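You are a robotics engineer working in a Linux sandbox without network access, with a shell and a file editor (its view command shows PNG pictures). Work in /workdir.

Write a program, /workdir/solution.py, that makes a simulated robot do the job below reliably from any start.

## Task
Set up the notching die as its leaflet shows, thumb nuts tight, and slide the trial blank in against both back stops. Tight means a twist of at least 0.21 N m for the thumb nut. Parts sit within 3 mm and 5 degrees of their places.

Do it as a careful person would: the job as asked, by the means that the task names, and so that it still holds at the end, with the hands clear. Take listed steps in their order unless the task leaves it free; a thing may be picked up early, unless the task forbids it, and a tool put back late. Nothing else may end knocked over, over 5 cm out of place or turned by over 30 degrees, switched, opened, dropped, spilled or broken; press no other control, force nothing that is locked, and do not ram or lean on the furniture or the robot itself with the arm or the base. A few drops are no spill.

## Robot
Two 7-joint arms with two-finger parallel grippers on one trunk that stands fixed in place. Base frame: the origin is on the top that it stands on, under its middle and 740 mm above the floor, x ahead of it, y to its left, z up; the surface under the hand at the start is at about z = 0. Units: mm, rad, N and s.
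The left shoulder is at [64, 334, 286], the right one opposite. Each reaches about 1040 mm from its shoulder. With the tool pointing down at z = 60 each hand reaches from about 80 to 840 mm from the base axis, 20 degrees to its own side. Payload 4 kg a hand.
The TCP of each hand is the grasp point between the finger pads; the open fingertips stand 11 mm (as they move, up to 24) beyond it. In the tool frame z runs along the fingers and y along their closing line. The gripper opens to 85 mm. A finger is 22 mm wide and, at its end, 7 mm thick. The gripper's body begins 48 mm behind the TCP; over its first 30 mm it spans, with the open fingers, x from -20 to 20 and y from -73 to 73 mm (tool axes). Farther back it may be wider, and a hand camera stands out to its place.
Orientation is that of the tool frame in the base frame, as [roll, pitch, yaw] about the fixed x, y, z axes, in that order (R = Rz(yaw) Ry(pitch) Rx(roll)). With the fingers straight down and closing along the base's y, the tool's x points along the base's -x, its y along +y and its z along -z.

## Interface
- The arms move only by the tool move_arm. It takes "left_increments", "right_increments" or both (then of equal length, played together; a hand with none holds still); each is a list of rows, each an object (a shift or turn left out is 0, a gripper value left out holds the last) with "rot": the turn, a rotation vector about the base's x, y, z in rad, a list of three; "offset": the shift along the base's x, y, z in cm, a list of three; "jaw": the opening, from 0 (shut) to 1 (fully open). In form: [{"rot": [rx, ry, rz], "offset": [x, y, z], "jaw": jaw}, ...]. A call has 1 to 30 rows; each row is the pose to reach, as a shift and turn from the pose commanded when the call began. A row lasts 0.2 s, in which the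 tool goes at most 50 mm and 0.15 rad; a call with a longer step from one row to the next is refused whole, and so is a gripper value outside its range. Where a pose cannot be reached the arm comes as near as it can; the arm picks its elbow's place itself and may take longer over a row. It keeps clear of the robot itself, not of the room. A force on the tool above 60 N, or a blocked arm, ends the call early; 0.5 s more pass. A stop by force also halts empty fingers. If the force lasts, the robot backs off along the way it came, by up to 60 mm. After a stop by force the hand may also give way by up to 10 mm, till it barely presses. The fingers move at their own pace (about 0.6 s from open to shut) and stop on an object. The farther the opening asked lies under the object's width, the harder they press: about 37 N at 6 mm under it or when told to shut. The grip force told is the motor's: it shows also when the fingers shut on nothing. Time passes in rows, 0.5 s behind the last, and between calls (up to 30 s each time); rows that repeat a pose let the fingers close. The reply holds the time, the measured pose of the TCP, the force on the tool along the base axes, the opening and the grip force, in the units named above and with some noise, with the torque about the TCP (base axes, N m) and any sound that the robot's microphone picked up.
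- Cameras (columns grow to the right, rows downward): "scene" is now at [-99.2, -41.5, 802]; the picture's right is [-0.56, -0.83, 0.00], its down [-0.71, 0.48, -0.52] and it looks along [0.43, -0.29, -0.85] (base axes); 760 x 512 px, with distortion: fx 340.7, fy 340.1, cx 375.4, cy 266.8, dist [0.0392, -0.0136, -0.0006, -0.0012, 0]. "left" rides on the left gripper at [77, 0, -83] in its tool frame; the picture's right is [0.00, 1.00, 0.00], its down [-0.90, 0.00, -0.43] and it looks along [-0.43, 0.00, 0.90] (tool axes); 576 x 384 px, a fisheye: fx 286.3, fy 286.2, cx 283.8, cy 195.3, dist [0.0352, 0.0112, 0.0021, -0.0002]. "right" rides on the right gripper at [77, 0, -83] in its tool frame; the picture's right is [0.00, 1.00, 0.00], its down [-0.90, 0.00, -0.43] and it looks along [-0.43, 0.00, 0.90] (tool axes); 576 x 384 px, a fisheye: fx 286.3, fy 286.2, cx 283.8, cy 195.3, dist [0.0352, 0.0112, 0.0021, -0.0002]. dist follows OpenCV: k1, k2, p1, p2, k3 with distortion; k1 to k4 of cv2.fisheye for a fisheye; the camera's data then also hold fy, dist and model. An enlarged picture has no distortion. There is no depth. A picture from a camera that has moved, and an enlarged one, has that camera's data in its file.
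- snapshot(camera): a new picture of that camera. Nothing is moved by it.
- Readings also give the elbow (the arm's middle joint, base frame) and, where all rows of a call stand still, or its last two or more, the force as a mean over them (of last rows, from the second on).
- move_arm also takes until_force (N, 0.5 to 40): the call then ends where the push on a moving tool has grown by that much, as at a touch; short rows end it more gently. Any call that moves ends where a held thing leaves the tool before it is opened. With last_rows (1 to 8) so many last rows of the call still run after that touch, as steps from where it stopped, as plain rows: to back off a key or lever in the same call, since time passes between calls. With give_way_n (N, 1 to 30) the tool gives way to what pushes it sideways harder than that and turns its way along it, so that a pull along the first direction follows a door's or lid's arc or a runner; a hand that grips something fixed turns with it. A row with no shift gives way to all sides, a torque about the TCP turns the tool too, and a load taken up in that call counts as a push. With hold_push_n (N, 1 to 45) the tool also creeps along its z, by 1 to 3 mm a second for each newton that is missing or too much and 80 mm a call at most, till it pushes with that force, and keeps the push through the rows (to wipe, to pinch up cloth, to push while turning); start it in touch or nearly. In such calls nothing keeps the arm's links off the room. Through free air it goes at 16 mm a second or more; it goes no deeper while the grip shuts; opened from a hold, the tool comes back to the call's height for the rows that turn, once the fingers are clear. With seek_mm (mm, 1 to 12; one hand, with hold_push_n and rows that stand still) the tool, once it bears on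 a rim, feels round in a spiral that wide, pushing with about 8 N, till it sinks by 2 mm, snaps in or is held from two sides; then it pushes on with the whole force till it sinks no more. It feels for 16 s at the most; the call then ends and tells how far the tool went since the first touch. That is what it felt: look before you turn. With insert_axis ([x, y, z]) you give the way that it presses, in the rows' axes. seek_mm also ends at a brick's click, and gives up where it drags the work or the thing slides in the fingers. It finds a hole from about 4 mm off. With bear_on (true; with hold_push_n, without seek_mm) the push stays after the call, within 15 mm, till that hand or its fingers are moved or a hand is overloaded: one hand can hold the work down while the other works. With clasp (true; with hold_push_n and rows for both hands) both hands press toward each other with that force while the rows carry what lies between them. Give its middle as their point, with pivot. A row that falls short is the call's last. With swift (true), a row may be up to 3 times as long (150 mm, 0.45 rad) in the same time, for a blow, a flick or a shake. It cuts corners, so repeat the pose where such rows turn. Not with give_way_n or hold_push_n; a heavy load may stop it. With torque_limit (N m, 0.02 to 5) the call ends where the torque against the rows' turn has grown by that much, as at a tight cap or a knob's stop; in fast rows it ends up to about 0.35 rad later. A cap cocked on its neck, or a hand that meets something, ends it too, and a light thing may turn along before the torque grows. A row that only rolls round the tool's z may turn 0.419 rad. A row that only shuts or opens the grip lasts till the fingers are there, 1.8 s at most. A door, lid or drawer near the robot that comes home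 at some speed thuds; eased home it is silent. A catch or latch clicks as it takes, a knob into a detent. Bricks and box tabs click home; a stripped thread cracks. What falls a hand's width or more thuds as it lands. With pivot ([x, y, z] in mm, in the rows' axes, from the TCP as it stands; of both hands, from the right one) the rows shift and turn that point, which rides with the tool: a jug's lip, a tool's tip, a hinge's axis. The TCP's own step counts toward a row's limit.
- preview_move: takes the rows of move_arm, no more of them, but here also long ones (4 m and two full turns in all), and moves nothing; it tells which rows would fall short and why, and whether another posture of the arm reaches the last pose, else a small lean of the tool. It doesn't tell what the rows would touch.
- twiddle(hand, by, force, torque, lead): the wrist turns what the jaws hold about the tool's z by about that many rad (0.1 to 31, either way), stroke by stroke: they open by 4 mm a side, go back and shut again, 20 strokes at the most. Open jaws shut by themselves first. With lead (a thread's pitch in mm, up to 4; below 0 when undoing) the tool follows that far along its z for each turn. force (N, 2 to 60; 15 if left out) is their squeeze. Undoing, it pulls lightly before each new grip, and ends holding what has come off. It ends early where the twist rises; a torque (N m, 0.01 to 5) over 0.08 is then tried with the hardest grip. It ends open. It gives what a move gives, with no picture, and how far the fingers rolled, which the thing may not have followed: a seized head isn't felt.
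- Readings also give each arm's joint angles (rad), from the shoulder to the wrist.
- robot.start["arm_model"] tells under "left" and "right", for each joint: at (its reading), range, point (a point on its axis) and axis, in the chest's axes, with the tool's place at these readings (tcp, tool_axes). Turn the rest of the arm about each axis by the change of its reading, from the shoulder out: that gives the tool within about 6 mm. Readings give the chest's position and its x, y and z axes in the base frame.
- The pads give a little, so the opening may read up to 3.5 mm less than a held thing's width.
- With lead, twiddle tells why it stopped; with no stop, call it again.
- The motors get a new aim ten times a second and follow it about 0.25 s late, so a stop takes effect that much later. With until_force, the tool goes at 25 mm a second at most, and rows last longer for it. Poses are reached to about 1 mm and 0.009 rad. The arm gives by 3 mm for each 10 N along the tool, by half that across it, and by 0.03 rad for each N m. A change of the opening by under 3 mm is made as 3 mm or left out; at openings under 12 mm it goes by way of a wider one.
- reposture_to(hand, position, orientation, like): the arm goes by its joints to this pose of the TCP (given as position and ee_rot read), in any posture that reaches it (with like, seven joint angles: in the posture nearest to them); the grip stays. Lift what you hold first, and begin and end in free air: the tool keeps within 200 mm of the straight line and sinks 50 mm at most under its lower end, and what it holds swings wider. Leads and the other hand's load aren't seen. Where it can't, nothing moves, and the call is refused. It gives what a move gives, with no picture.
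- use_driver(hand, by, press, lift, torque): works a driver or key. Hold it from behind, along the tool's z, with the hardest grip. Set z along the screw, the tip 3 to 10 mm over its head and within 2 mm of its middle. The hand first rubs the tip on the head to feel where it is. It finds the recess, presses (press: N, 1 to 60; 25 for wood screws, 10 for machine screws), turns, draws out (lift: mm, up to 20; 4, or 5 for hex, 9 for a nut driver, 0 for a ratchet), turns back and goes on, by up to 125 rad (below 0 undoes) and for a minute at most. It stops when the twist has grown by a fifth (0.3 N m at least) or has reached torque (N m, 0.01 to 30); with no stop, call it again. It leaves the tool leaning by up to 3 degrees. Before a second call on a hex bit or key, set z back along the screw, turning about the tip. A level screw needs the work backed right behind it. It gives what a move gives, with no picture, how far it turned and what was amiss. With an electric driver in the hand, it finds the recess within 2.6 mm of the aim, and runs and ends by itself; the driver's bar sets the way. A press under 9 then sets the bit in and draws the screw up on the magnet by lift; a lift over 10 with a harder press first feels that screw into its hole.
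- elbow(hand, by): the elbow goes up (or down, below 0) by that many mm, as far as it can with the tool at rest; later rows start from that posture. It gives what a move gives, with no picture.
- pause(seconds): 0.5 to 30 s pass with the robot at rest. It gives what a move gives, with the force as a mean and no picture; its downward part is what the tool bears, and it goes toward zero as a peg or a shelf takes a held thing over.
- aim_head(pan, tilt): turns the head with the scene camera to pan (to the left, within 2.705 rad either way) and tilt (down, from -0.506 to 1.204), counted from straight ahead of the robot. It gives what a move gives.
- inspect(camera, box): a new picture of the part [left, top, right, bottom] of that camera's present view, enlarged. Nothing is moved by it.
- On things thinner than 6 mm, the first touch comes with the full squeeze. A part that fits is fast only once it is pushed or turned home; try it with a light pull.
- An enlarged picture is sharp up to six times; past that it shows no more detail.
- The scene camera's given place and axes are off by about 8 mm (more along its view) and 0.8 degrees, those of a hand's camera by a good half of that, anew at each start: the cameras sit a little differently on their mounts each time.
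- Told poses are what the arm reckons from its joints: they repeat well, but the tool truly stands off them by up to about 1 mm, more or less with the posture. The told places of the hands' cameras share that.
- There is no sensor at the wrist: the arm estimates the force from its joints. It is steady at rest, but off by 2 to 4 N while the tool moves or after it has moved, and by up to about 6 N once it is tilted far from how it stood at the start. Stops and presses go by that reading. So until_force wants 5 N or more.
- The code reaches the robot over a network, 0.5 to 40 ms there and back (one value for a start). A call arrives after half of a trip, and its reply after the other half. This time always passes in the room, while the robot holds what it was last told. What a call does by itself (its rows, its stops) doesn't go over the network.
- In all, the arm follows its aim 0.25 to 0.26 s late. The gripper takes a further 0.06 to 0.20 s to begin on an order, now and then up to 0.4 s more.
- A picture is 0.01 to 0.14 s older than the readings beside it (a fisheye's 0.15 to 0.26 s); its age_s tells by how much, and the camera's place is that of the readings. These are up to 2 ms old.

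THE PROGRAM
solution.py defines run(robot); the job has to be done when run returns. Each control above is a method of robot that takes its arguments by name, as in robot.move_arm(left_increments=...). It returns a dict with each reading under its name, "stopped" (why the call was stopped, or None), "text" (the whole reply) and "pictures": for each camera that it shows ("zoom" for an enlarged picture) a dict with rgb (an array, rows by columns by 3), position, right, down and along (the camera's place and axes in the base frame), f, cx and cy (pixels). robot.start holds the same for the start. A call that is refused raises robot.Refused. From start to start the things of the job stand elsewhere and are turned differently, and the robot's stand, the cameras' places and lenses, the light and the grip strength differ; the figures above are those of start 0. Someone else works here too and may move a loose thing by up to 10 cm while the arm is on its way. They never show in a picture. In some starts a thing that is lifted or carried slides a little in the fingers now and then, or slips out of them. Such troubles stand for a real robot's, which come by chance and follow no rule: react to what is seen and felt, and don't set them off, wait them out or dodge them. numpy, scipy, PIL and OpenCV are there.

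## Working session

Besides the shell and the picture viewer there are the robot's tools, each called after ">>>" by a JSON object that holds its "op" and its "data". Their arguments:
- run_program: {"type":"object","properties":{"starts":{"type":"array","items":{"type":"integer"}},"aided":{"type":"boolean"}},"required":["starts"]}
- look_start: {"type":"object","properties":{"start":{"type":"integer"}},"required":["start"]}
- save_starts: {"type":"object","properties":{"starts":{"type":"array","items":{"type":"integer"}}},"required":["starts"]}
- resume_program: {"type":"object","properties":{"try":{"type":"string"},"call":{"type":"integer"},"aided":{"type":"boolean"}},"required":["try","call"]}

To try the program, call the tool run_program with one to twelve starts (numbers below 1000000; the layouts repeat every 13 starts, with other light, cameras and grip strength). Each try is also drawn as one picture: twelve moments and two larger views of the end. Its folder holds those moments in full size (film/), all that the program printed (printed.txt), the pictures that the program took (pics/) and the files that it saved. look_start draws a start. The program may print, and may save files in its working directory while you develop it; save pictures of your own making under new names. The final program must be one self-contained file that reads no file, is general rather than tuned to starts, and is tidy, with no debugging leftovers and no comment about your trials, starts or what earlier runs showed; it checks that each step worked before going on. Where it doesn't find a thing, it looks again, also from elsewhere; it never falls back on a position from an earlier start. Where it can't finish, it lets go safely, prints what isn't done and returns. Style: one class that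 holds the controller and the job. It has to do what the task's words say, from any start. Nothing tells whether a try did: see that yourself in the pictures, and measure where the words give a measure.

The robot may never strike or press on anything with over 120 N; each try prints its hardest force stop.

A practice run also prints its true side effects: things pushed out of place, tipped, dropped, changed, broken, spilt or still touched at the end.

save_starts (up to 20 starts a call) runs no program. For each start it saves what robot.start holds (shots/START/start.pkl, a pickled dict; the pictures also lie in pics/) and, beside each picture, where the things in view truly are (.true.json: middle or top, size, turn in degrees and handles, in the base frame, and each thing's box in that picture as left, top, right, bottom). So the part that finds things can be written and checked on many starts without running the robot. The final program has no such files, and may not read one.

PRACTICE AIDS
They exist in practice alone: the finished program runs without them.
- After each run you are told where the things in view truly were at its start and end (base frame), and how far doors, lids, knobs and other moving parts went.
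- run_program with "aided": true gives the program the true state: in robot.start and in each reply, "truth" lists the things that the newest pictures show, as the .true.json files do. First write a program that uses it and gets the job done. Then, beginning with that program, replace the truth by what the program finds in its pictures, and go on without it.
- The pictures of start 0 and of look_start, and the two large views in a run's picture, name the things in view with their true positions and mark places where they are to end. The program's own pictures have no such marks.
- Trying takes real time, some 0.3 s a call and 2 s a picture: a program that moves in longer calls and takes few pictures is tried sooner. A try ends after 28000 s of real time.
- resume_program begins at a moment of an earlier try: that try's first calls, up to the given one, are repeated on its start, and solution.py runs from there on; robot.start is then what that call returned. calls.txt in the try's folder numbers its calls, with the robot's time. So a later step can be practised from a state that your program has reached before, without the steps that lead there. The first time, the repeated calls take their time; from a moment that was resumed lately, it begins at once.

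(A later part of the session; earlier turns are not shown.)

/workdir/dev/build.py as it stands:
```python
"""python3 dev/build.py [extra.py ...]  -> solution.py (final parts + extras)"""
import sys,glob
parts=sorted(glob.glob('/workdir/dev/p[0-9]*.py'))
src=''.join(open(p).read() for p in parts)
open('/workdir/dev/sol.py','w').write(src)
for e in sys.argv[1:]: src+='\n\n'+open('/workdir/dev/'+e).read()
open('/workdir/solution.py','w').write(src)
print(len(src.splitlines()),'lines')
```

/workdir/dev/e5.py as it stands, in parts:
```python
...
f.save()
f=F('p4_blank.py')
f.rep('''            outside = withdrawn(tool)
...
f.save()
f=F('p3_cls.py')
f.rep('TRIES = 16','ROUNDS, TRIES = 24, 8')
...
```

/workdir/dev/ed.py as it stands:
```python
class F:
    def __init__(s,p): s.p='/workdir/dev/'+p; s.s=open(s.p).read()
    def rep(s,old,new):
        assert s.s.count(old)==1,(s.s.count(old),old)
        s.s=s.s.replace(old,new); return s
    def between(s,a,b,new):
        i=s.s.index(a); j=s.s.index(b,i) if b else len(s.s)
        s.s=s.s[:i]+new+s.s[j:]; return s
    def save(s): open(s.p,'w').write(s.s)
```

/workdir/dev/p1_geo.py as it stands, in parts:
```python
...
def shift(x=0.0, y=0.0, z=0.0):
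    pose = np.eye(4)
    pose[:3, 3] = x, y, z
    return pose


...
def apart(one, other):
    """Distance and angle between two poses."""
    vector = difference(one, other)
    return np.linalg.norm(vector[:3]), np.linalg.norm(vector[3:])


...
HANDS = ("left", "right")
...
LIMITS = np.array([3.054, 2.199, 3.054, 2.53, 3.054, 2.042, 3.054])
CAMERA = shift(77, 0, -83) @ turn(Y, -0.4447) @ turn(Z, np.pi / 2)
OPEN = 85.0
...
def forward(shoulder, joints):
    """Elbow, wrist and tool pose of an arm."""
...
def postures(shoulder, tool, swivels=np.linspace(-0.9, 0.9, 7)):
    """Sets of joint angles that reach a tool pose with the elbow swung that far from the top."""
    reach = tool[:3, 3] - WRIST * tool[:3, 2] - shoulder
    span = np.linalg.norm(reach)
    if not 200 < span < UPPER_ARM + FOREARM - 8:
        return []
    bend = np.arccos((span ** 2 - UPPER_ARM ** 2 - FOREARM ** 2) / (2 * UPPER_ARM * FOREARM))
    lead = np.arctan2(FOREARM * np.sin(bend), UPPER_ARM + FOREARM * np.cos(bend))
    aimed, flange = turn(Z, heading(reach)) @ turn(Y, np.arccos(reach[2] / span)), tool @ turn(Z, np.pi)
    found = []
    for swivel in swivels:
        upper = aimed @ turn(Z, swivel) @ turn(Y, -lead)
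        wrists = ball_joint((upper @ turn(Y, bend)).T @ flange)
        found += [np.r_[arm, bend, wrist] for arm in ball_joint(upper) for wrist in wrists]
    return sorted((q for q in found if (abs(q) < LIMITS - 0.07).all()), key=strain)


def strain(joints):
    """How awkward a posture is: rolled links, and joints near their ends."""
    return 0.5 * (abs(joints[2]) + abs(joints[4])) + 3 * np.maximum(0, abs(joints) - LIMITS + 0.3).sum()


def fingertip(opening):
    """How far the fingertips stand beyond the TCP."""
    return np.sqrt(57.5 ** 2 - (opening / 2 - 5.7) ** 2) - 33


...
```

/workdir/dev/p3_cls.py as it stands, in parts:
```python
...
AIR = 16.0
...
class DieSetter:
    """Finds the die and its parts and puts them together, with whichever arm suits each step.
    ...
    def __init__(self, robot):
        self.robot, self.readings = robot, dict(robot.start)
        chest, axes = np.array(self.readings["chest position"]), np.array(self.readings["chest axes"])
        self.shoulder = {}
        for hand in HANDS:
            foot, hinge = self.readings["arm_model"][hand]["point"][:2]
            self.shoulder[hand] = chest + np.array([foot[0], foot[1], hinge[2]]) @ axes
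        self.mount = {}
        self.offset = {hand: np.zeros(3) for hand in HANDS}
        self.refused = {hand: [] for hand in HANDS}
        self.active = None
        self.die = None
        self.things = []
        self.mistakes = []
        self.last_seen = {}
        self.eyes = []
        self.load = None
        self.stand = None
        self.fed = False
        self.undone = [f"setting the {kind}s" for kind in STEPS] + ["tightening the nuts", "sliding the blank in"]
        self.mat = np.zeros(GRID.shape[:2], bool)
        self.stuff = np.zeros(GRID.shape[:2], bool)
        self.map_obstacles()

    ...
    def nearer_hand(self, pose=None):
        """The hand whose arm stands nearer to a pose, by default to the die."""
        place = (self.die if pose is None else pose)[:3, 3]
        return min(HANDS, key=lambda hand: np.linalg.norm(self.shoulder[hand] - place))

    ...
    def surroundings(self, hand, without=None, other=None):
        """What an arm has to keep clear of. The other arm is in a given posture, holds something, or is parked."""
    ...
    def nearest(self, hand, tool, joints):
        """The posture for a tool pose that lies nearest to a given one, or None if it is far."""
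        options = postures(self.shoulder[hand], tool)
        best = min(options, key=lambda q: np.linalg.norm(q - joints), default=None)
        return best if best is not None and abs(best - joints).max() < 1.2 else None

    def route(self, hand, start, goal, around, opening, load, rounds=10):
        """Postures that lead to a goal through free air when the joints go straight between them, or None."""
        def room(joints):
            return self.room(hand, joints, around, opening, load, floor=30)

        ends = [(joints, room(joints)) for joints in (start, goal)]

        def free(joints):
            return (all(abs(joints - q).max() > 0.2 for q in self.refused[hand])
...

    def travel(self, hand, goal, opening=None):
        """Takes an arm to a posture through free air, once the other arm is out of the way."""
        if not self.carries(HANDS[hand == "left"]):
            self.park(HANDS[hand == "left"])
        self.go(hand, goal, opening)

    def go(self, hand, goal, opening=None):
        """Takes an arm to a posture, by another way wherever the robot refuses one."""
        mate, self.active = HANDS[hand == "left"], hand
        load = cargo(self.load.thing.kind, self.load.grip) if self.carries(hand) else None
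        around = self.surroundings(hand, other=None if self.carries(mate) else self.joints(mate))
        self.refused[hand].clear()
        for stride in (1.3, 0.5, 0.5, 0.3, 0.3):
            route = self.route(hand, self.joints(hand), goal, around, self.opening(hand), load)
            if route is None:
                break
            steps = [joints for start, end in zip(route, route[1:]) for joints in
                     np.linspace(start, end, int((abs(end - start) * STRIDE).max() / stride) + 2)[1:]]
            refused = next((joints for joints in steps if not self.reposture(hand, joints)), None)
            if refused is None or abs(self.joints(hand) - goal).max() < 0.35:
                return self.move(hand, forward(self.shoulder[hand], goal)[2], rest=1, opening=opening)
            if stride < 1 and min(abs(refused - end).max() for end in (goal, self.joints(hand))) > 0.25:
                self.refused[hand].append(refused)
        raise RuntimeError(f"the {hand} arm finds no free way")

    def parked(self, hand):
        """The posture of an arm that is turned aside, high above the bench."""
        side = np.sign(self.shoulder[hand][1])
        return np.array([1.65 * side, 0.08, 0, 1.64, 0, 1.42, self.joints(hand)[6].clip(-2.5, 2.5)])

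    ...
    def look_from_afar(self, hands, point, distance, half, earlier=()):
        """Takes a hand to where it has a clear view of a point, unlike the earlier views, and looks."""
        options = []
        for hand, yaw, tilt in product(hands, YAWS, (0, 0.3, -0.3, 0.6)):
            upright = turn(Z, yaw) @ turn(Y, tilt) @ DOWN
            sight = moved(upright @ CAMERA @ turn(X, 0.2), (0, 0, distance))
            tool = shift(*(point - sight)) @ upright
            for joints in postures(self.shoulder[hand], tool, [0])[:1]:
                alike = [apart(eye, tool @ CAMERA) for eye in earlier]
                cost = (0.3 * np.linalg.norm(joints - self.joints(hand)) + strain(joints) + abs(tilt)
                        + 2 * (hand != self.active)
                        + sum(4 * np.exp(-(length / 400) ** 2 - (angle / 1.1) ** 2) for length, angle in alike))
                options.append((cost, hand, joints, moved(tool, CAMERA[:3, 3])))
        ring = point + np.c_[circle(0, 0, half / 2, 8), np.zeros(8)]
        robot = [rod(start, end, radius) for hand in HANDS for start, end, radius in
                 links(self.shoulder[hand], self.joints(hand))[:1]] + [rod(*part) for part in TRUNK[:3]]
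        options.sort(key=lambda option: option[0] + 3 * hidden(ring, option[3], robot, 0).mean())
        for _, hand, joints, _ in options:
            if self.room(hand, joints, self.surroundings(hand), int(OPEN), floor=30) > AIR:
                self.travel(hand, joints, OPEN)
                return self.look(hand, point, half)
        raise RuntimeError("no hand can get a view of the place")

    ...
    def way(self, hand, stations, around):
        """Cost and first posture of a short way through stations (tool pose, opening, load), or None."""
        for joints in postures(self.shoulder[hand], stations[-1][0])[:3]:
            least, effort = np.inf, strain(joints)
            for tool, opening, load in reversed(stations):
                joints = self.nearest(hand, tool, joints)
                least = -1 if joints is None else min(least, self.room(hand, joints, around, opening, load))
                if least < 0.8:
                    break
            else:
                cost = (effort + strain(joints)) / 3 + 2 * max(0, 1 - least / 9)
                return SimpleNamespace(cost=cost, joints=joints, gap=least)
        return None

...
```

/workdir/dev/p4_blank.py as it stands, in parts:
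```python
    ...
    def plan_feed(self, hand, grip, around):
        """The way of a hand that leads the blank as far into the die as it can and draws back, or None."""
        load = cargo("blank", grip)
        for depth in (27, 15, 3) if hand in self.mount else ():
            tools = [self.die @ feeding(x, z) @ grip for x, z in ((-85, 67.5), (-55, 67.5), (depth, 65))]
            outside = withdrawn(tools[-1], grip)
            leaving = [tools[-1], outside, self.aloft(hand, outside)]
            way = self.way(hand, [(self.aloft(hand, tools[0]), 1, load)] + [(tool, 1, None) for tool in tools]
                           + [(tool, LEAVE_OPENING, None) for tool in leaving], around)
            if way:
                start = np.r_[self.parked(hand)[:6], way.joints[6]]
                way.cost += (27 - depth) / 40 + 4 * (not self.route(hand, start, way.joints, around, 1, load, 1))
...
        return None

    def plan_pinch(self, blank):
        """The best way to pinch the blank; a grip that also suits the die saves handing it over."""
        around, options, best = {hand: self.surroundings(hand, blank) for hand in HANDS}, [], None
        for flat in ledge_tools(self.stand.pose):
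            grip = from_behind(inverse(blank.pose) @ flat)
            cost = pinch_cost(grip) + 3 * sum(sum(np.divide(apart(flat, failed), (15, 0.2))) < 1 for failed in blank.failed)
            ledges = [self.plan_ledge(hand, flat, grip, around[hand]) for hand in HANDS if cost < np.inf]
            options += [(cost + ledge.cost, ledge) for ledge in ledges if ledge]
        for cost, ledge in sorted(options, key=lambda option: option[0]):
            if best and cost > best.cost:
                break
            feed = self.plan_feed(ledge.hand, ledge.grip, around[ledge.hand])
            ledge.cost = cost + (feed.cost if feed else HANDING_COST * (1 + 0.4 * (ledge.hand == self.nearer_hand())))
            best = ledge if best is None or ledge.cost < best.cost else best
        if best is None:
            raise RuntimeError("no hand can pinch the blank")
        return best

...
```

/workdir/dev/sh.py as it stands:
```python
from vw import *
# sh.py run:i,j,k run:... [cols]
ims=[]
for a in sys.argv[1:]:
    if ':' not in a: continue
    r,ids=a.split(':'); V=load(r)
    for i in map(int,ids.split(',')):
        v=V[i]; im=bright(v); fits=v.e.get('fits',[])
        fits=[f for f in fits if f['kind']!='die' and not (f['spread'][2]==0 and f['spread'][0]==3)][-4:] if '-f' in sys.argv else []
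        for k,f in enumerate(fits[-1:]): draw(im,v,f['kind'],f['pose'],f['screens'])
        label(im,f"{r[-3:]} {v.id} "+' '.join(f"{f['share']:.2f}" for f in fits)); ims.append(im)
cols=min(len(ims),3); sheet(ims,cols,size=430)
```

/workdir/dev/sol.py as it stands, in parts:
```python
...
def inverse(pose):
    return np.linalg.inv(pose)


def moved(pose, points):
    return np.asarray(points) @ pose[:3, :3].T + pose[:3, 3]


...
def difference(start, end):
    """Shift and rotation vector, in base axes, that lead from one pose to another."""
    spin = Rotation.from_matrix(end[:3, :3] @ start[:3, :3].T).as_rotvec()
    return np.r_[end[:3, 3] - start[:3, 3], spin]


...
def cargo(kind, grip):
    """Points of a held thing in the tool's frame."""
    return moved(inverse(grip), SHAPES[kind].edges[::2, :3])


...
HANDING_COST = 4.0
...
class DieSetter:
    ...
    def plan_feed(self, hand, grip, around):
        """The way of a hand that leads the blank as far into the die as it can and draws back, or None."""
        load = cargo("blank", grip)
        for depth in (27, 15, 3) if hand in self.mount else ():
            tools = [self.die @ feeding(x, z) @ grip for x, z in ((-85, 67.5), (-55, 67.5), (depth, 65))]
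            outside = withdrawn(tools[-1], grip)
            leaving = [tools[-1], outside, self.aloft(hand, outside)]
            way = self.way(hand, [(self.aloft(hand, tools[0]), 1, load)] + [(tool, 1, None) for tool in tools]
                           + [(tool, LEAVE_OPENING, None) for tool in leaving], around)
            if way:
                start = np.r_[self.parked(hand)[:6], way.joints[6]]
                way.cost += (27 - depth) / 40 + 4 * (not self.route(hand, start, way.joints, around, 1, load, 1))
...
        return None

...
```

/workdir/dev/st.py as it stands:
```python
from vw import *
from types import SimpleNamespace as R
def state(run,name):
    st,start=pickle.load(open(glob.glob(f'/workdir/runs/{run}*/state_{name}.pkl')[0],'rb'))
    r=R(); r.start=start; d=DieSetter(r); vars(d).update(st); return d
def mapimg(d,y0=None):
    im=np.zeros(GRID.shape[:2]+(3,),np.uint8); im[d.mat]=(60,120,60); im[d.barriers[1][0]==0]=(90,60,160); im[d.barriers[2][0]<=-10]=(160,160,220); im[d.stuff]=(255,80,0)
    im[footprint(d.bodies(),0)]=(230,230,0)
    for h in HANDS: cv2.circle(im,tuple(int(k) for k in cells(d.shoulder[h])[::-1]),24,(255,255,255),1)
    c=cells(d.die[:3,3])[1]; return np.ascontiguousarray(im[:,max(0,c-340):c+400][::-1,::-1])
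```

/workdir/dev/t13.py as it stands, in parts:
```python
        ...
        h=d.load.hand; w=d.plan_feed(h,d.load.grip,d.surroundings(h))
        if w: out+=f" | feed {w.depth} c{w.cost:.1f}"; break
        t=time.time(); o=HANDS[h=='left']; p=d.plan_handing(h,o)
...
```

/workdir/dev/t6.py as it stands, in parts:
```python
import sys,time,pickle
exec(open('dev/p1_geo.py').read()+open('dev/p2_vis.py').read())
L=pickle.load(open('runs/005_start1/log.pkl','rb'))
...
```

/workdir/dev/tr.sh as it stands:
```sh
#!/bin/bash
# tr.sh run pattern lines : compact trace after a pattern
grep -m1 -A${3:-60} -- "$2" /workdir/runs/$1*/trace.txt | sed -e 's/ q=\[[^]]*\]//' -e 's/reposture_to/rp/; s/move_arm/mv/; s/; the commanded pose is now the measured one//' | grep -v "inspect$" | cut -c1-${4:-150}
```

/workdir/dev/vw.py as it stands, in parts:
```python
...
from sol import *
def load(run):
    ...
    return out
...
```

```bash
cd /workdir/dev; cat > e6.py <<'E'
from ed import *
f=F('p3_cls.py')
f.between('    def route(self','    def travel(self','''    def route(self, hand, start, goal, around, opening, load, effort=1500):
        """Postures that lead to a goal through free air when the joints go straight between them, or None."""
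        def room(joints):
            return self.room(hand, joints, around, opening, load, floor=30)

        def free(joints):
            return ((abs(joints) < LIMITS - 0.06).all() and all(abs(joints - q).max() > 0.2 for q in self.refused[hand])
                    and room(joints) >= min(air, *(gap - 2 + air * np.linalg.norm(joints - q) for q, gap in ends)))

        ends, air, hints = [(joints, room(joints)) for joints in (start, goal)], AIR, []
        for joints in (start, goal):
            lifted = joints
            for rise in (60, 140, 220, 300):
                lifted = self.nearest(hand, shift(z=rise) @ forward(self.shoulder[hand], joints)[2], lifted)
                if lifted is None:
                    break
                hints.append(lifted)
            for lean, bend in ((0.1, 1.6), (-0.3, 1.75)):
                hints += [np.r_[joints[0], lean, 0, bend, wrist] for wrist in
                          (joints[4:], *((0, np.pi - lean - bend, roll) for roll in (start[6], goal[6])))]
        chain = shortest([start, goal] + list(filter(free, hints)), free)
        for air in (AIR, AIR / 2):
            chain = chain or explored(start, goal, hints, free, effort // 2)
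        return chain

''')
f.rep("around, 1, load, 1))","around, 1, load, 1))") if 0 else None
f.save()
f=F('p1_geo.py')
f.rep('''def fingertip(opening):''','''def between(start, end):
    """Postures on the straight way between two, about a finger's width apart."""
    return np.linspace(start, end, int(np.linalg.norm((end - start) * SWEEP)) + 3)[1:-1]


def shortest(nodes, free):
    """The shortest chain of postures from the first to the second that passes only free ones, or None."""
    lengths = np.linalg.norm((np.array(nodes)[:, None] - nodes) * (1.5, 2, 1, 1.5, 1, 1, 1), axis=2) + 0.2
    passable = set()
    while True:
        previous, chain = dijkstra(lengths, indices=1, return_predecessors=True)[1], [0]
        if previous[0] < 0:
            return None
        while chain[-1] != 1:
            chain.append(previous[chain[-1]])
        for edge in set(zip(chain, chain[1:])) - passable:
            steps = between(nodes[edge[0]], nodes[edge[1]])
            if not all(map(free, steps[np.argsort(np.arange(len(steps)) * 0.618 % 1)])):
                lengths[edge] = lengths[edge[::-1]] = 0
                break
            passable.add(edge)
        else:
            return [nodes[k] for k in chain]


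def explored(start, goal, hints, free, effort):
    """A free chain of postures, found by growing a tree from each end till the two meet, or None."""
    def grow(tree, target):
        chain = tree[np.linalg.norm((np.array([chain[-1] for chain in tree]) - target) * SWEEP, axis=1).argmin()]
        steps = [*between(chain[-1], target), target]
        count = next((k for k, joints in enumerate(steps) if not free(joints)), len(steps))
        if count:
            tree.append(chain + [steps[count - 1]])
        return tree[-1] if count else chain

    trees, random = [[[start]], [[goal]]], np.random.default_rng(0)
    for _ in range(effort):
        this, that = sorted(trees, key=lambda tree: len(tree) * random.uniform(0.3, 1))
        near = this[random.integers(len(this))][-1] if random.random() < 0.7 else random.choice(hints)
        one = grow(this, near + random.normal(0, 0.6 * random.random(), 7))
        other = grow(that, one[-1])
        if other[-1] is one[-1]:
            nodes = (one + other[-2::-1])[::1 if one[0] is start else -1]
            return shortest([start, goal] + nodes[1:-1], free) or nodes
    return None


def fingertip(opening):''')
f.rep('''CAMERA = shift''','''SWEEP = np.array([30, 30, 20, 25, 12, 15, 6])
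CAMERA = shift''')
f.save()
E
python3 e6.py; python3 build.py; cat > t31.py <<'E'
from st import *
for st,h,a,b,ar,op,load in pickle.load(open('/tmp/cases.pkl','rb')):
    d=DieSetter.__new__(DieSetter); vars(d).update(st)
    t=time.time(); r=d.route(h,a,b,ar,op,load); print(r and len(r),round(time.time()-t,1))
    for q in r or []: print('   ',q.round(1),forward(d.shoulder[h],q)[2][:3,3].round(),round(d.room(h,q,ar,op,load,30)))
E
python3 t31.py
```

```text
1945 lines
None 7.7
5 3.6
    [ 2.8  1.1 -0.1  2.4 -0.6  1.   1.7] [ 124. -165.  125.] 29
    [ 2.1  0.1 -0.1  2.5 -0.6  1.2  1.7] [ 181. -195.  210.] 20
    [-0.2  0.2  0.3  1.5  0.1  1.1  2.5] [ 547. -225.  372.] 18
    [0.2 0.6 0.2 2.  0.6 1.6 1.8] [ 157. -102.  267.] 22
    [-2.   1.1  0.   2.   0.4  1.5  1.6] [ 130. -462.  135.] 7
5 5.0
    [1.6 0.1 0.  1.6 0.  1.4 0. ] [ 33. 674. 349.] 99
    [-1.1 -1.2 -0.  -0.1  0.9  1.9  2.5] [ 17. 954. 655.] 99
    [-2.6  0.  -0.7  0.6 -0.7  0.6  1.9] [-373.  526. 1074.] 99
    [-2.3  1.   0.4  1.4  0.5  1.3  2.5] [  43. -158.  128.] 16
    [-2.2  1.4  0.9  1.4  0.5  1.   2.5] [ 248. -201.  123.] 18
```

```bash
cd /workdir/dev; cat > e7.py <<'E'
from ed import *
f=F('p1_geo.py')
f.rep('''    return sorted((q for q in found if (abs(q) < LIMITS - 0.07).all()), key=strain)
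''','''    return sorted((q for q in found if allowed(q, 0.07)), key=strain)


def allowed(joints, margin):
    """Whether the joints are within their ranges, and the arm is neither bent over backwards nor inside out."""
    return (abs(joints) < LIMITS - margin).all() and joints[1] > -0.9 and abs(joints[2]) < 1.7 and joints[3] > 0
''')
f.save()
f=F('p3_cls.py')
f.rep("return ((abs(joints) < LIMITS - 0.06).all() and all(","return (allowed(joints, 0.03) and all(")
f.rep('''    def travel(self''','''    def access(self, hand, joints, around, opening, load):
        """A cost for the way from a posture out to the parked one; infinite if none is found."""
        outside = np.r_[self.parked(hand)[:6], joints[6]]
        for cost, effort in ((0, 0), (2.5, 300)):
            if self.route(hand, joints, outside, around, opening, load, effort):
                return cost
        return np.inf

    def travel(self''')
f.rep('''        raise RuntimeError(f"the {hand} arm finds no free way")''','''        self.dead_ends[hand].append(goal)
        raise RuntimeError(f"the {hand} arm finds no free way")''')
f.rep('''        self.active = None
''','''        self.dead_ends = {hand: [] for hand in HANDS}
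        self.active = None
''')
f.rep('''                cost = (effort + strain(joints)) / 3 + 2 * max(0, 1 - least / 9)
                return SimpleNamespace(cost=cost, joints=joints, gap=least)
''','''                cost = (effort + strain(joints)) / 3 + 2 * max(0, 1 - least / 9) + self.shunned(hand, joints)
                return SimpleNamespace(cost=cost, joints=joints, last=last, gap=least)
''')
f.rep('''        for joints in postures(self.shoulder[hand], stations[-1][0])[:3]:
            least, effort = np.inf, strain(joints)
''','''        for last in postures(self.shoulder[hand], stations[-1][0])[:3]:
            joints, least, effort = last, np.inf, strain(last)
''')
f.rep('''    def parked(self''','''    def shunned(self, hand, joints):
        """A cost for postures like those to which no way was found before."""
        return 3 * sum(abs(joints - end).max() < 0.4 for end in self.dead_ends[hand])

    def parked(self''')
f.rep("                        + 2 * (hand != self.active)\n","                        + 2 * (hand != self.active) + self.shunned(hand, joints)\n")
f.save()
f=F('p4_blank.py')
f.rep('''                start = np.r_[self.parked(hand)[:6], way.joints[6]]
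                way.cost += (27 - depth) / 40 + 4 * (not self.route(hand, start, way.joints, around, 1, load, 1))
                return SimpleNamespace(**vars(way), tools=tools, outside=outside, depth=depth)
''','''                way.cost += (27 - depth) / 40 + self.access(hand, way.joints, around, 1, load)
                return SimpleNamespace(**vars(way), tools=tools, outside=outside) if way.cost < np.inf else None
''')
f.between('''            feed = self.plan_feed(ledge.hand''','''            best = ledge if''','''            hand, load = ledge.hand, cargo("blank", ledge.grip)
            feed = self.plan_feed(hand, ledge.grip, around[hand])
            ledge.cost = cost + (feed.cost if feed else HANDING_COST * (1 + 0.4 * (hand == self.nearer_hand())))
            for posture in ((ledge.last, around[hand], 1, load), (ledge.joints, self.surroundings(hand), int(OPEN), None)):
                if ledge.cost < (best.cost if best else np.inf):
                    ledge.cost += self.access(hand, *posture)
''')
f.rep("best = ledge if best is None or ledge.cost < best.cost else best","best = ledge if ledge.cost < (best.cost if best else np.inf) else best")
f.save()
f=F('t13.py'); f.rep("feed {w.depth} c","feed c"); f.save()
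E
python3 e7.py; python3 build.py; (python3 t13.py 019_start143 019_start148 019_start154 019_start150 019_start147 019_start155 > a.txt 2>&1 &  python3 t13.py 1 016_start133 019_start151 019_start152 019_start153 > b.txt 2>&1; wait); cat a.txt b.txt
```

```text
1967 lines
019_start143 left [-39, -45]@-45r1 c5.7 18s | to right [-34, 14]@15r-1 c3.9 at [258, 47, 261] -120 11s | feed c0.8
019_start148 left [-34, -1]@-15r1 c5.9 15s | to right [-34, 0]@15r-1 c4.1 at [305, 57, 260] -105 11s | feed c0.8
019_start154 right [-29, -79]@22r1 c5.3 100s | feed c2.4
019_start150 right [-33, -72]@37r1 c5.3 63s | feed c2.5
019_start147 left [-31, 28]@-0r-1 c3.3 42s | feed c1.2
019_start155 left [-36, 30]@-30r1 c7.0 16s | to right [-34, 0]@0r-1 c6.7 at [342, -182, 261] -120 2s | to left [-34, -14]@0r1 c3.7 at [285, -296, 260] 75 33s | feed c1.0
1 left [-31, 0]@-0r1 c4.5 19s | feed c2.3
016_start133 right [-31, 75]@-30r1 c12.9 53s | to left [-34, 0]@0r-1 c6.9 at [329, -313, 261] 75 1s | to right [-34, 0]@0r-1 c3.7 at [400, -62, 261] -90 7s | feed c0.8
019_start151 left [-39, 14]@-45r-1 c7.3 14s | to right [-34, 0]@0r-1 c6.7 at [316, -58, 260] -120 2s | to left [-34, -14]@0r1 c3.7 at [385, -296, 260] 75 30s | feed c1.0
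019_start152 left [-31, 28]@-0r-1 c3.3 33s | feed c1.2
019_start153 left [-39, 14]@-45r-1 c7.2 14s | to right [-34, 0]@0r-1 c6.7 at [316, -58, 260] -120 2s | to left [-34, -14]@0r1 c3.8 at [285, -296, 261] 75 33s | feed c1.0
```

```bash
cd /workdir/dev; ./tr.sh 019_start151 "<< plan_pinch" 150 130 | grep -v "^#.* rp " | head -90
```

```text
<< plan_pinch ('left', 'tip [-39.0, 14.0, -0.0] dir -45 roll -1', 7.29)
#466 t=1362.8 mv l n=2 p=[274.5, 500.4, 125.7] F=[4.7, -3.4, 4.6] o=58.3   
  view 117 left eye [173. 470. 134.]
#468 t=1364.8 mv l n=7 p=[273.7, 501.0, 66.1] F=[5.0, -1.3, 5.8] o=58.3   
  view 118 left eye [173. 470.  74.]
#470 t=1368.5 mv l n=15 p=[332.7, 469.3, 66.4] F=[4.3, -4.4, 6.2] o=58.3   
#471 t=1369.7 mv l n=1 p=[332.6, 469.5, 65.9] F=[4.2, -4.4, 6.3] o=0.8   
#472 t=1372.2 mv l n=10 p=[332.6, 468.8, 126.5] F=[4.3, -3.9, 3.6] o=0.8   
>> hand_over
>> plan_handing left right
<< plan_handing ('tip [-34.0, 0.0, 0.0] dir 0 roll -1', 6.7)
#476 t=1382.9 mv l n=2 p=[316.1, -57.2, 260.5] F=[1.5, -1.6, 6.1] o=0.8   
#479 t=1391.0 mv r n=2 p=[309.4, -120.0, 449.1] F=[-1.2, -0.7, -0.4] o=85.1   
  view 119 right eye [ 232. -120.  532.]
#483 t=1398.5 mv r n=2 p=[327.2, -219.7, 260.1] F=[-1.6, 0.9, 0.2] o=44.8   
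#484 t=1399.5 mv r n=2 p=[329.4, -219.5, 258.4] F=[-1.0, 1.0, 1.2] o=44.8   
#485 t=1402.0 mv r n=10 p=[316.4, -176.4, 258.6] F=[-1.1, 1.3, 0.6] o=44.8   
#486 t=1403.6 mv r n=1 p=[316.3, -176.4, 258.8] F=[-1.5, 0.9, 3.1] o=0.8   
#487 t=1404.8 mv l n=1 p=[316.2, -57.3, 260.7] F=[1.6, -1.9, 8.6] o=44.1   
#488 t=1406.7 mv l n=7 p=[350.5, 2.3, 260.0] F=[3.1, -0.9, 6.5] o=44.1   
>> hand_over
>> plan_handing right left
<< plan_handing ('tip [-34.0, -14.0, 0.0] dir 0 roll 1', 3.74)
#491 t=1427.8 mv l n=2 p=[33.2, 674.1, 348.7] F=[0.8, -0.9, 0.6] o=44.1   
#493 t=1430.5 mv r n=2 p=[385.1, -296.7, 259.8] F=[-1.7, -0.6, 0.3] o=0.8   
#496 t=1440.2 mv l n=2 p=[400.0, -192.1, 442.5] F=[0.9, -0.9, 1.8] o=85.1   
  view 120 left eye [404. -99. 492.]
#503 t=1457.4 mv l n=2 p=[412.2, -136.8, 260.4] F=[2.5, -0.3, 8.7] o=44.5   
#504 t=1458.3 mv l n=2 p=[408.3, -142.6, 261.0] F=[2.3, -0.6, 9.0] o=44.5   
#505 t=1460.8 mv l n=10 p=[397.2, -184.2, 260.7] F=[3.8, -1.3, 7.8] o=44.5   
#506 t=1463.1 mv l n=1 p=[397.6, -184.2, 261.2] F=[2.9, -2.4, 7.8] o=0.8   
#507 t=1464.2 mv r n=1 p=[384.1, -296.9, 260.4] F=[-1.1, -0.2, 0.1] o=44.1   
#508 t=1466.0 mv r n=6 p=[370.3, -346.9, 260.3] F=[-1.9, -0.7, -0.6] o=44.1   
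>> feed 
#510 t=1470.6 mv r n=2 p=[33.8, -674.7, 349.1] F=[-0.4, -0.1, -0.6] o=44.1   
REFUSED rp it found no way there; nothing moved
REFUSED rp it found no way there; nothing moved
#522 t=1501.7 mv l n=2 p=[127.1, 156.0, 135.4] F=[4.6, -3.4, 3.7] o=0.8   
#523 t=1503.8 mv l n=8 p=[127.4, 156.9, 75.4] F=[4.1, -3.1, 3.4] o=0.8   
#524 t=1507.5 mv l n=21 p=[184.8, 157.1, 74.6] F=[4.3, -2.2, 4.0] o=0.8 stopped in row 16 (left hand): the force on the tool chang
#525 t=1511.4 mv l n=16 p=[127.6, 154.9, 135.6] F=[4.2, -4.4, 1.7] o=0.8   
<< FAIL feed the blank does not go in under the strippers
>> recover
#526 t=1514.3 mv l n=8 p=[127.0, 155.2, 196.0] F=[5.4, -3.2, 1.7] o=0.8   
>> hand_over
>> plan_handing left right
<< plan_handing ('tip [-34.0, 0.0, 0.0] dir 0 roll 1', 6.65)
#533 t=1540.7 mv l n=2 p=[385.7, -181.1, 260.8] F=[1.1, -0.5, 6.1] o=0.8   
#536 t=1548.2 mv r n=2 p=[399.6, -250.7, 447.8] F=[-0.8, -1.1, 0.3] o=85.1   
  view 121 right eye [ 400. -173.  532.]
<< FAIL hand_over the blank is not seen in the fingers
>> recover
>> hand_over
>> plan_handing left right
<< plan_handing ('tip [-34.0, 0.0, 0.0] dir 0 roll 1', 6.65)
#540 t=1557.3 mv r n=2 p=[33.4, -675.5, 348.5] F=[0.3, -1.4, -0.7] o=85.1   
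#542 t=1559.0 mv l n=2 p=[385.8, -181.0, 260.5] F=[1.7, 0.1, 6.5] o=0.8   
#545 t=1566.1 mv r n=2 p=[400.4, -250.0, 447.6] F=[-0.3, -0.4, 0.0] o=85.1   
  view 122 right eye [ 400. -173.  531.]
<< FAIL hand_over the blank is not seen in the fingers
>> recover
>> hand_over
>> plan_handing left right
<< plan_handing ('tip [-34.0, 0.0, 0.0] dir 0 roll 1', 6.65)
#549 t=1575.2 mv r n=2 p=[32.6, -674.0, 349.0] F=[0.2, -0.1, -0.8] o=85.1   
#551 t=1576.9 mv l n=2 p=[386.2, -181.1, 260.5] F=[1.3, 0.6, 6.5] o=0.8   
#554 t=1584.0 mv r n=2 p=[400.6, -249.7, 448.3] F=[-1.2, -0.1, 0.2] o=85.1   
  view 123 right eye [ 401. -172.  532.]
<< FAIL hand_over the blank is not seen in the fingers
>> recover
>> hand_over
>> plan_handing left right
<< plan_handing ('tip [-34.0, 0.0, 0.0] dir 0 roll 1', 6.65)
#558 t=1593.2 mv r n=2 p=[33.5, -674.2, 348.7] F=[-0.3, -0.6, 0.2] o=85.1   
#560 t=1595.1 mv l n=2 p=[385.0, -181.3, 261.5] F=[1.5, -0.2, 5.6] o=0.8   
#563 t=1602.3 mv r n=2 p=[398.8, -250.0, 448.5] F=[0.0, -0.7, -0.4] o=85.1   
  view 124 right eye [ 399. -172.  532.]
<< FAIL hand_over the blank is not seen in the fingers
>> recover
>> hand_over
>> plan_handing left right
<< plan_handing ('tip [-34.0, 0.0, 0.0] dir 0 roll 1', 6.65)
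#567 t=1611.4 mv r n=2 p=[33.0, -674.0, 348.7] F=[-1.0, 0.1, -0.7] o=85.1   
#569 t=1613.1 mv l n=2 p=[385.0, -181.4, 261.3] F=[2.1, -0.7, 4.7] o=0.8   
#572 t=1620.2 mv r n=2 p=[399.6, -250.1, 448.3] F=[-1.3, -0.1, 0.4] o=85.1   
```

```bash
cd /workdir/dev; grep -B1 "FAIL hand_over" ../runs/019_start145/trace.txt; ./tr.sh 019_start150 "<< plan_pinch" 150 130 | grep -v "^#.* rp " | grep -A5 -B8 "FAIL feed"; python3 sh.py 019_start151:119,120,121 019_start145:$(grep -B1 "FAIL hand_over" ../runs/019_start145/trace.txt | grep -o 'view [0-9]*' | cut -d' ' -f2) -f
```

```text
  view 92 left eye [ 299. -224.  533.]
<< FAIL hand_over the blank is not seen in the fingers
#410 t=1168.2 mv r n=12 p=[232.6, -331.5, 64.3] F=[-4.1, 2.3, -2.9] o=58.3   
#411 t=1169.6 mv r n=1 p=[232.6, -331.6, 64.9] F=[-3.6, 2.4, -3.1] o=0.8   
#412 t=1172.3 mv r n=11 p=[230.0, -360.2, 124.3] F=[-3.1, 2.2, -4.6] o=0.8   
>> feed 
#415 t=1177.2 mv r n=2 p=[130.1, -604.9, 134.3] F=[-2.3, 1.5, -4.6] o=0.8   
#416 t=1179.4 mv r n=8 p=[129.7, -605.3, 74.5] F=[-3.4, 1.1, -3.9] o=0.8   
#417 t=1181.4 mv r n=21 p=[150.3, -609.5, 73.6] F=[-3.7, 0.3, -3.8] o=0.8 stopped in row 7 (right hand): the force on the tool cha
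#418 t=1184.2 mv r n=11 p=[129.5, -605.2, 134.4] F=[-3.2, 1.2, -6.3] o=0.8   
<< FAIL feed the blank does not go in under the strippers
>> recover
#419 t=1187.1 mv r n=8 p=[129.3, -605.7, 194.8] F=[-2.7, 2.7, -5.6] o=0.8   
>> hand_over
>> plan_handing right left
<< plan_handing ('tip [-34.0, 0.0, 0.0] dir 0 roll -1', 6.75)
```

View /workdir/dev/m.png

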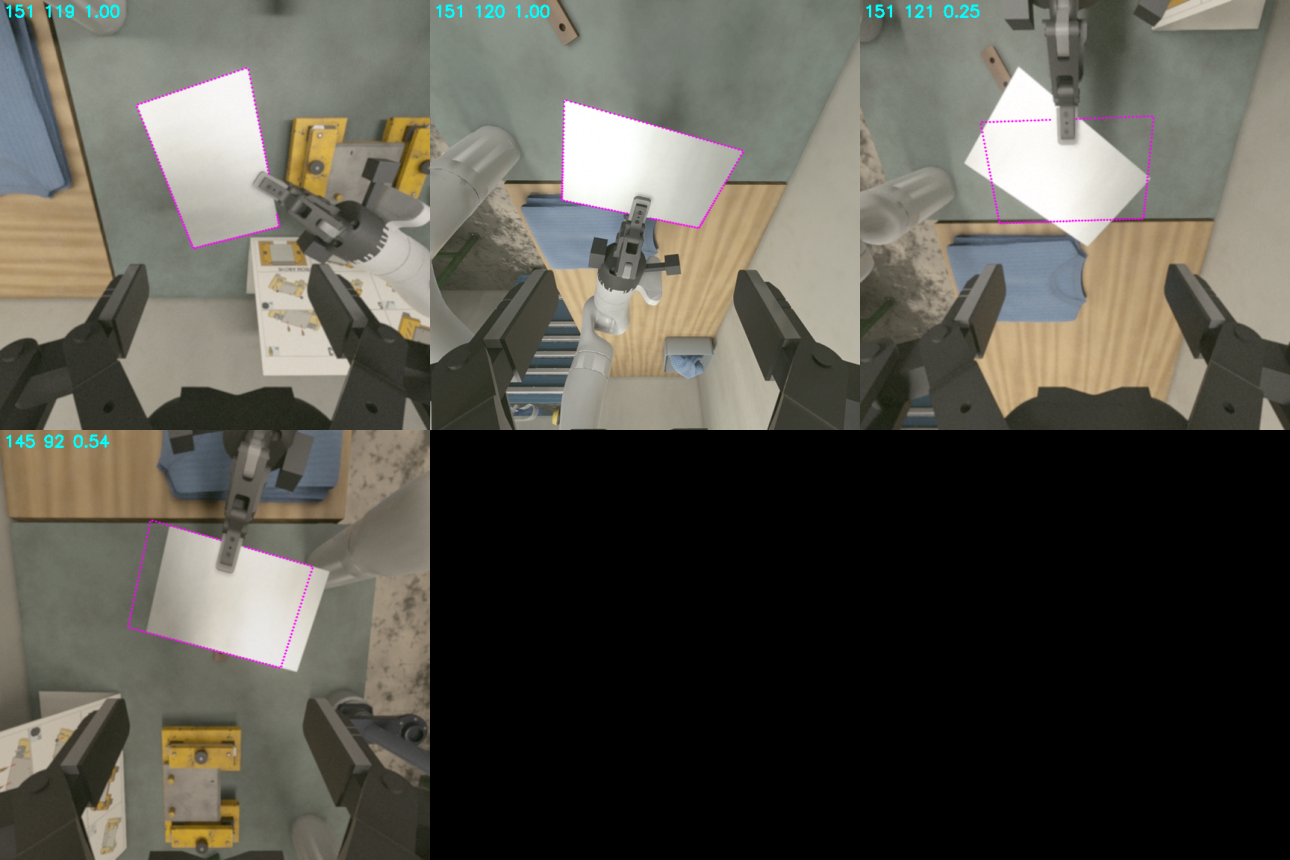

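```bash
cd /workdir/dev; for r in 154 155; do grep ">> \|<< " ../runs/019_start$r/trace.txt | sed -n '/>> find stop/,/>> find gauge/p' | grep -v ">> find\|>> recover\|>> put\|>> check" | cut -c1-150 | head -34; done; python3 - <<'E'
from vw import *
for r,ids in (('019_start151',(119,120)),('019_start150',None),('019_start155',None),('019_start145',None)):
    V=pickle.load(open(f'/workdir/runs/{r}/views.pkl','rb'))
    for i,e in enumerate(V):
        for f in e.get('fits',[]):
            if f['kind']=='blank' and f['spread'][5]==0.1: print(r,i,round(f['share'],2),(difference(np.eye(4),inverse(f['start'])@f['pose'])*[1,1,1,57,57,57]).round(1),moved(e['load'][1],(0,0,24))[:2].round())
E
```

```text
<< find [([315.0, -871.0, 0.0], 0.97), ([224.0, -782.0, 0.0], 0.8)]
>> pick stop [315.3, -871.5, 0.0] yaw 0.0 tilt 0.0 right cost 2.87 tilt 0
<< pick True
<< check_seat [67.0, -39.9, 50.6] yaw 90.0 tilt 0.2
<< find [([224.0, -782.0, 0.0], 0.8)]
>> bring_out stop [224.1, -782.4, 0.0] yaw 0.0 tilt 0.0
<< find [([225.0, -776.0, 0.0], 1.0)]
>> bring_out stop [225.1, -775.5, 0.0] yaw 0.0 tilt 0.0
<< FAIL bring_out the stop cannot be reached
<< find [([222.0, -781.0, 0.0], 0.82)]
>> bring_out stop [222.0, -781.1, 0.0] yaw 0.0 tilt 0.0
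<< find [([226.0, -776.0, 0.0], 0.92)]
>> bring_out stop [225.9, -775.5, 0.0] yaw 0.0 tilt 0.0
<< FAIL bring_out the stop cannot be reached
<< find [([225.0, -777.0, 0.0], 1.0)]
>> bring_out stop [224.9, -777.3, 0.0] yaw 0.0 tilt 0.0
<< FAIL bring_out the stop cannot be reached
<< find [([224.0, -777.0, 5.0], 0.93)]
>> pick stop [224.2, -777.4, 5.0] yaw 0.0 tilt 0.0 right cost 5.61 tilt 0
<< pick False
<< find [([227.0, -777.0, 0.0], 0.97)]
>> bring_out stop [226.6, -777.2, 0.4] yaw 0.0 tilt 0.0
<< FAIL bring_out the stop cannot be reached
<< find [([226.0, -777.0, 0.0], 0.97)]
>> bring_out stop [225.8, -776.8, 0.0] yaw 0.0 tilt 0.0
<< find [([226.0, -777.0, 0.0], 0.97)]
>> bring_out stop [225.8, -776.8, 0.0] yaw 0.0 tilt 0.0
<< FAIL bring_out the stop cannot be reached
<< find [([228.0, -781.0, 0.0], 0.77)]
>> bring_out stop [228.0, -780.9, 0.0] yaw 0.0 tilt 0.0
<< find [([224.0, -776.0, 5.0], 0.99)]
>> pick stop [223.7, -776.4, 5.0] yaw 0.0 tilt 0.0 right cost 5.64 tilt 0
<< pick False
<< find [([224.0, -778.0, 4.0], 0.97)]
<< find [([446.0, -200.0, 0.0], 1.0), ([171.0, -141.0, 5.0], 0.94)]
>> pick stop [446.4, -200.1, 0.0] yaw 0.0 tilt 0.0 left cost 1.68 tilt 0
<< pick True
<< check_seat [66.9, -40.2, 50.7] yaw 120.0 tilt 0.2
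<< find [([171.0, -141.0, 5.0], 0.94)]
>> pick stop [170.9, -141.4, 5.0] yaw 0.0 tilt 0.0 left cost 5.61 tilt 0
<< pick False
<< find [([171.0, -141.0, 4.0], 0.99)]
>> pick stop [171.4, -140.9, 3.8] yaw 0.0 tilt 0.0 left cost 7.02 tilt 15
<< pick False
<< find [([171.0, -142.0, 3.0], 0.99)]
>> bring_out stop [171.0, -142.0, 3.2] yaw 0.0 tilt 0.0
<< FAIL bring_out the stop cannot be reached
<< find [([171.0, -142.0, 0.0], 0.97)]
>> bring_out stop [170.7, -142.5, 0.0] yaw 0.0 tilt 0.0
<< find [([170.0, -139.0, 0.0], 0.9)]
>> bring_out stop [170.1, -138.7, 0.0] yaw 0.0 tilt 0.0
<< FAIL bring_out the stop cannot be reached
<< find [([169.0, -146.0, 0.0], 0.77)]
>> bring_out stop [168.7, -145.9, 0.0] yaw 0.0 tilt 0.0
<< find [([169.0, -141.0, 0.0], 1.0)]
>> bring_out stop [168.6, -141.1, 0.0] yaw 0.0 tilt 0.0
<< FAIL bring_out the stop cannot be reached
<< find [([173.0, -141.0, 0.0], 1.0)]
>> bring_out stop [172.5, -140.7, 0.0] yaw 0.0 tilt 0.0
<< FAIL bring_out the stop cannot be reached
<< find [([171.0, -142.0, 0.0], 1.0)]
>> bring_out stop [171.3, -142.2, 0.0] yaw 0.0 tilt 0.0
<< find [([172.0, -140.0, 0.0], 1.0)]
>> bring_out stop [172.2, -140.2, 0.0] yaw 0.0 tilt 0.0
<< FAIL bring_out the stop cannot be reached
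<< find [([171.0, -142.0, 5.0], 0.8)]
>> pick stop [171.1, -141.6, 5.0] yaw 0.0 tilt 0.0 left cost 5.59 tilt 0
<< pick False
019_start151 119 1.0 [ 0.3 -0.1 -2.5 -0.4  0.3  1.3] [-39.  14.]
019_start151 120 1.0 [-6.2  3.6  0.2  0.4  0.3 -0.5] [-34.   0.]
019_start151 121 0.25 [ 1.5 -7.8  0.1 -0.7  0.   1.6] [-34. -14.]
019_start151 122 0.26 [  1.8 -10.5  -0.2  -0.4   0.1   1.5] [-34. -14.]
019_start151 123 0.23 [ 1.1 -7.   0.1 -0.4  0.2 -1.6] [-34. -14.]
019_start151 124 0.23 [ 2.6 -4.4 -0.1 -0.4 -0.1  0.1] [-34. -14.]
019_start151 125 0.25 [ 2.6 -7.7 -0.  -0.2 -0.1  0.2] [-34. -14.]
019_start151 126 0.25 [  1.2 -11.2  -0.   -0.7   0.2   1.4] [-34. -14.]
019_start151 127 0.23 [  1.5 -10.4   0.   -0.3   0.1  -1.4] [-34. -14.]
019_start150 101 0.99 [-0.4 11.  -1.4  0.7  0.8  3.6] [-35. -66.]
019_start150 102 1.0 [-1.6  5.9  0.5 -0.2 -0.5 -0.2] [-34.   0.]
019_start155 139 1.0 [ 1.8 -1.6  6.2  0.8 -0.3  0.1] [-37.  30.]
019_start155 140 1.0 [-3.3  1.8 -0.1  0.3  0.3  0. ] [-34.   0.]
019_start145 91 0.62 [ 2.1  3.3 -0.1  0.7 -0.2  1.5] [-42.  28.]
019_start145 92 0.54 [-5.5  0.7  1.6  0.1  0.5 -0.2] [-34.   0.]
019_start145 93 1.0 [-5.1 21.6  1.2  0.1  0.5 -0.2] [-34.   0.]
```

```bash
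cd /workdir/dev; grep ">> \|<< " ../runs/019_start146/trace.txt | sed -n '/>> find gauge/,$p' | grep -v ">> find\|>> recover\|>> put\|>> check" | cut -c1-170 | head -50
```

```text
<< find [([538.0, -235.0, 0.0], 1.0), ([431.0, -747.0, 0.0], 0.99)]
>> pick gauge [537.7, -235.1, 0.0] yaw 65.2 tilt 0.0 right cost 0.37 tilt 0
<< pick True
<< check_seat [0.2, -106.5, 62.9] yaw -0.3 tilt 0.2
<< find [([431.0, -747.0, 0.0], 0.99)]
>> pick gauge [431.1, -746.8, 0.0] yaw 101.9 tilt 0.0 right cost 3.13 tilt 15
<< pick False
<< find [([393.0, -688.0, 0.0], 0.97)]
>> bring_out gauge [393.3, -688.0, 0.0] yaw 100.1 tilt 0.0
<< find [([394.0, -689.0, 0.0], 0.97)]
>> pick gauge [393.7, -689.5, 0.0] yaw 100.4 tilt 0.0 right cost 8.09 tilt 15
<< pick True
<< FAIL put the gauge does not go onto its seat
>> set_aside 
<< find [([487.0, -859.0, 1.0], 0.97)]
>> pick gauge [486.8, -858.6, 0.8] yaw 89.8 tilt 0.2 right cost 0.42 tilt 0
<< pick True
<< check_seat [0.2, 106.7, 63.4] yaw 179.9 tilt 0.1
<< find [([353.0, -843.0, 0.0], 0.99), ([403.0, -348.0, 0.0], 0.78)]
>> pick stripper [352.9, -842.9, 0.0] yaw -91.4 tilt 0.0 right cost 1.35 tilt 0
<< pick True
<< check_seat [0.5, -96.1, 71.9] yaw -179.6 tilt 0.6
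<< find [([403.0, -348.0, 0.0], 0.78)]
>> pick stripper [403.0, -347.5, 0.0] yaw 74.8 tilt 0.0 right cost 2.54 tilt 0
<< pick False
<< find [([407.0, -341.0, -0.0], 1.0)]
>> pick stripper [407.0, -340.7, -0.3] yaw 72.0 tilt 0.0 right cost 2.22 tilt 0
<< pick True
<< check_seat [0.4, 96.5, 71.4] yaw -0.6 tilt 0.2
<< find [([136.0, -825.0, 0.0], 0.99), ([188.0, -742.0, 0.0], 0.97)]
>> pick nut [136.0, -824.8, 0.0] yaw 0.0 tilt 0.0 right cost 0.07 tilt 0
<< FAIL pick the right hand did not get through: stopped in row 4 (right hand): the held thing left the tool; the commanded pose is now the measured one
<< find [([188.0, -742.0, 0.0], 0.97)]
>> pick nut [188.3, -742.2, 0.0] yaw 0.0 tilt 0.0 right cost 0.29 tilt 0
<< FAIL pick the right hand did not get through: stopped in row 4 (right hand): the held thing left the tool; the commanded pose is now the measured one
<< find [([247.0, -793.0, 0.0], 0.98), ([135.0, -825.0, 0.0], 0.96)]
>> pick nut [135.0, -824.6, 0.0] yaw 0.0 tilt 0.0 right cost 0.06 tilt 0
<< pick True
<< check_seat [-0.3, -106.9, 88.8] yaw 30.0 tilt 0.1
<< find [([247.0, -793.0, 0.0], 0.98)]
>> pick nut [246.6, -792.6, 0.0] yaw 0.0 tilt 0.0 right cost 0.17 tilt 0
<< pick False
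<< find [([243.0, -793.0, 0.0], 0.85)]
>> pick nut [243.3, -793.2, 0.0] yaw 0.0 tilt 0.0 right cost 0.19 tilt 0
<< pick False
<< find [([246.0, -790.0, 0.0], 1.0)]
>> pick nut [245.8, -789.8, 0.0] yaw 0.0 tilt 0.0 right cost 0.21 tilt 0
<< pick True
<< FAIL check_seat the nut does not sit on its seat
<< FAIL put the nut does not sit on its seat
```

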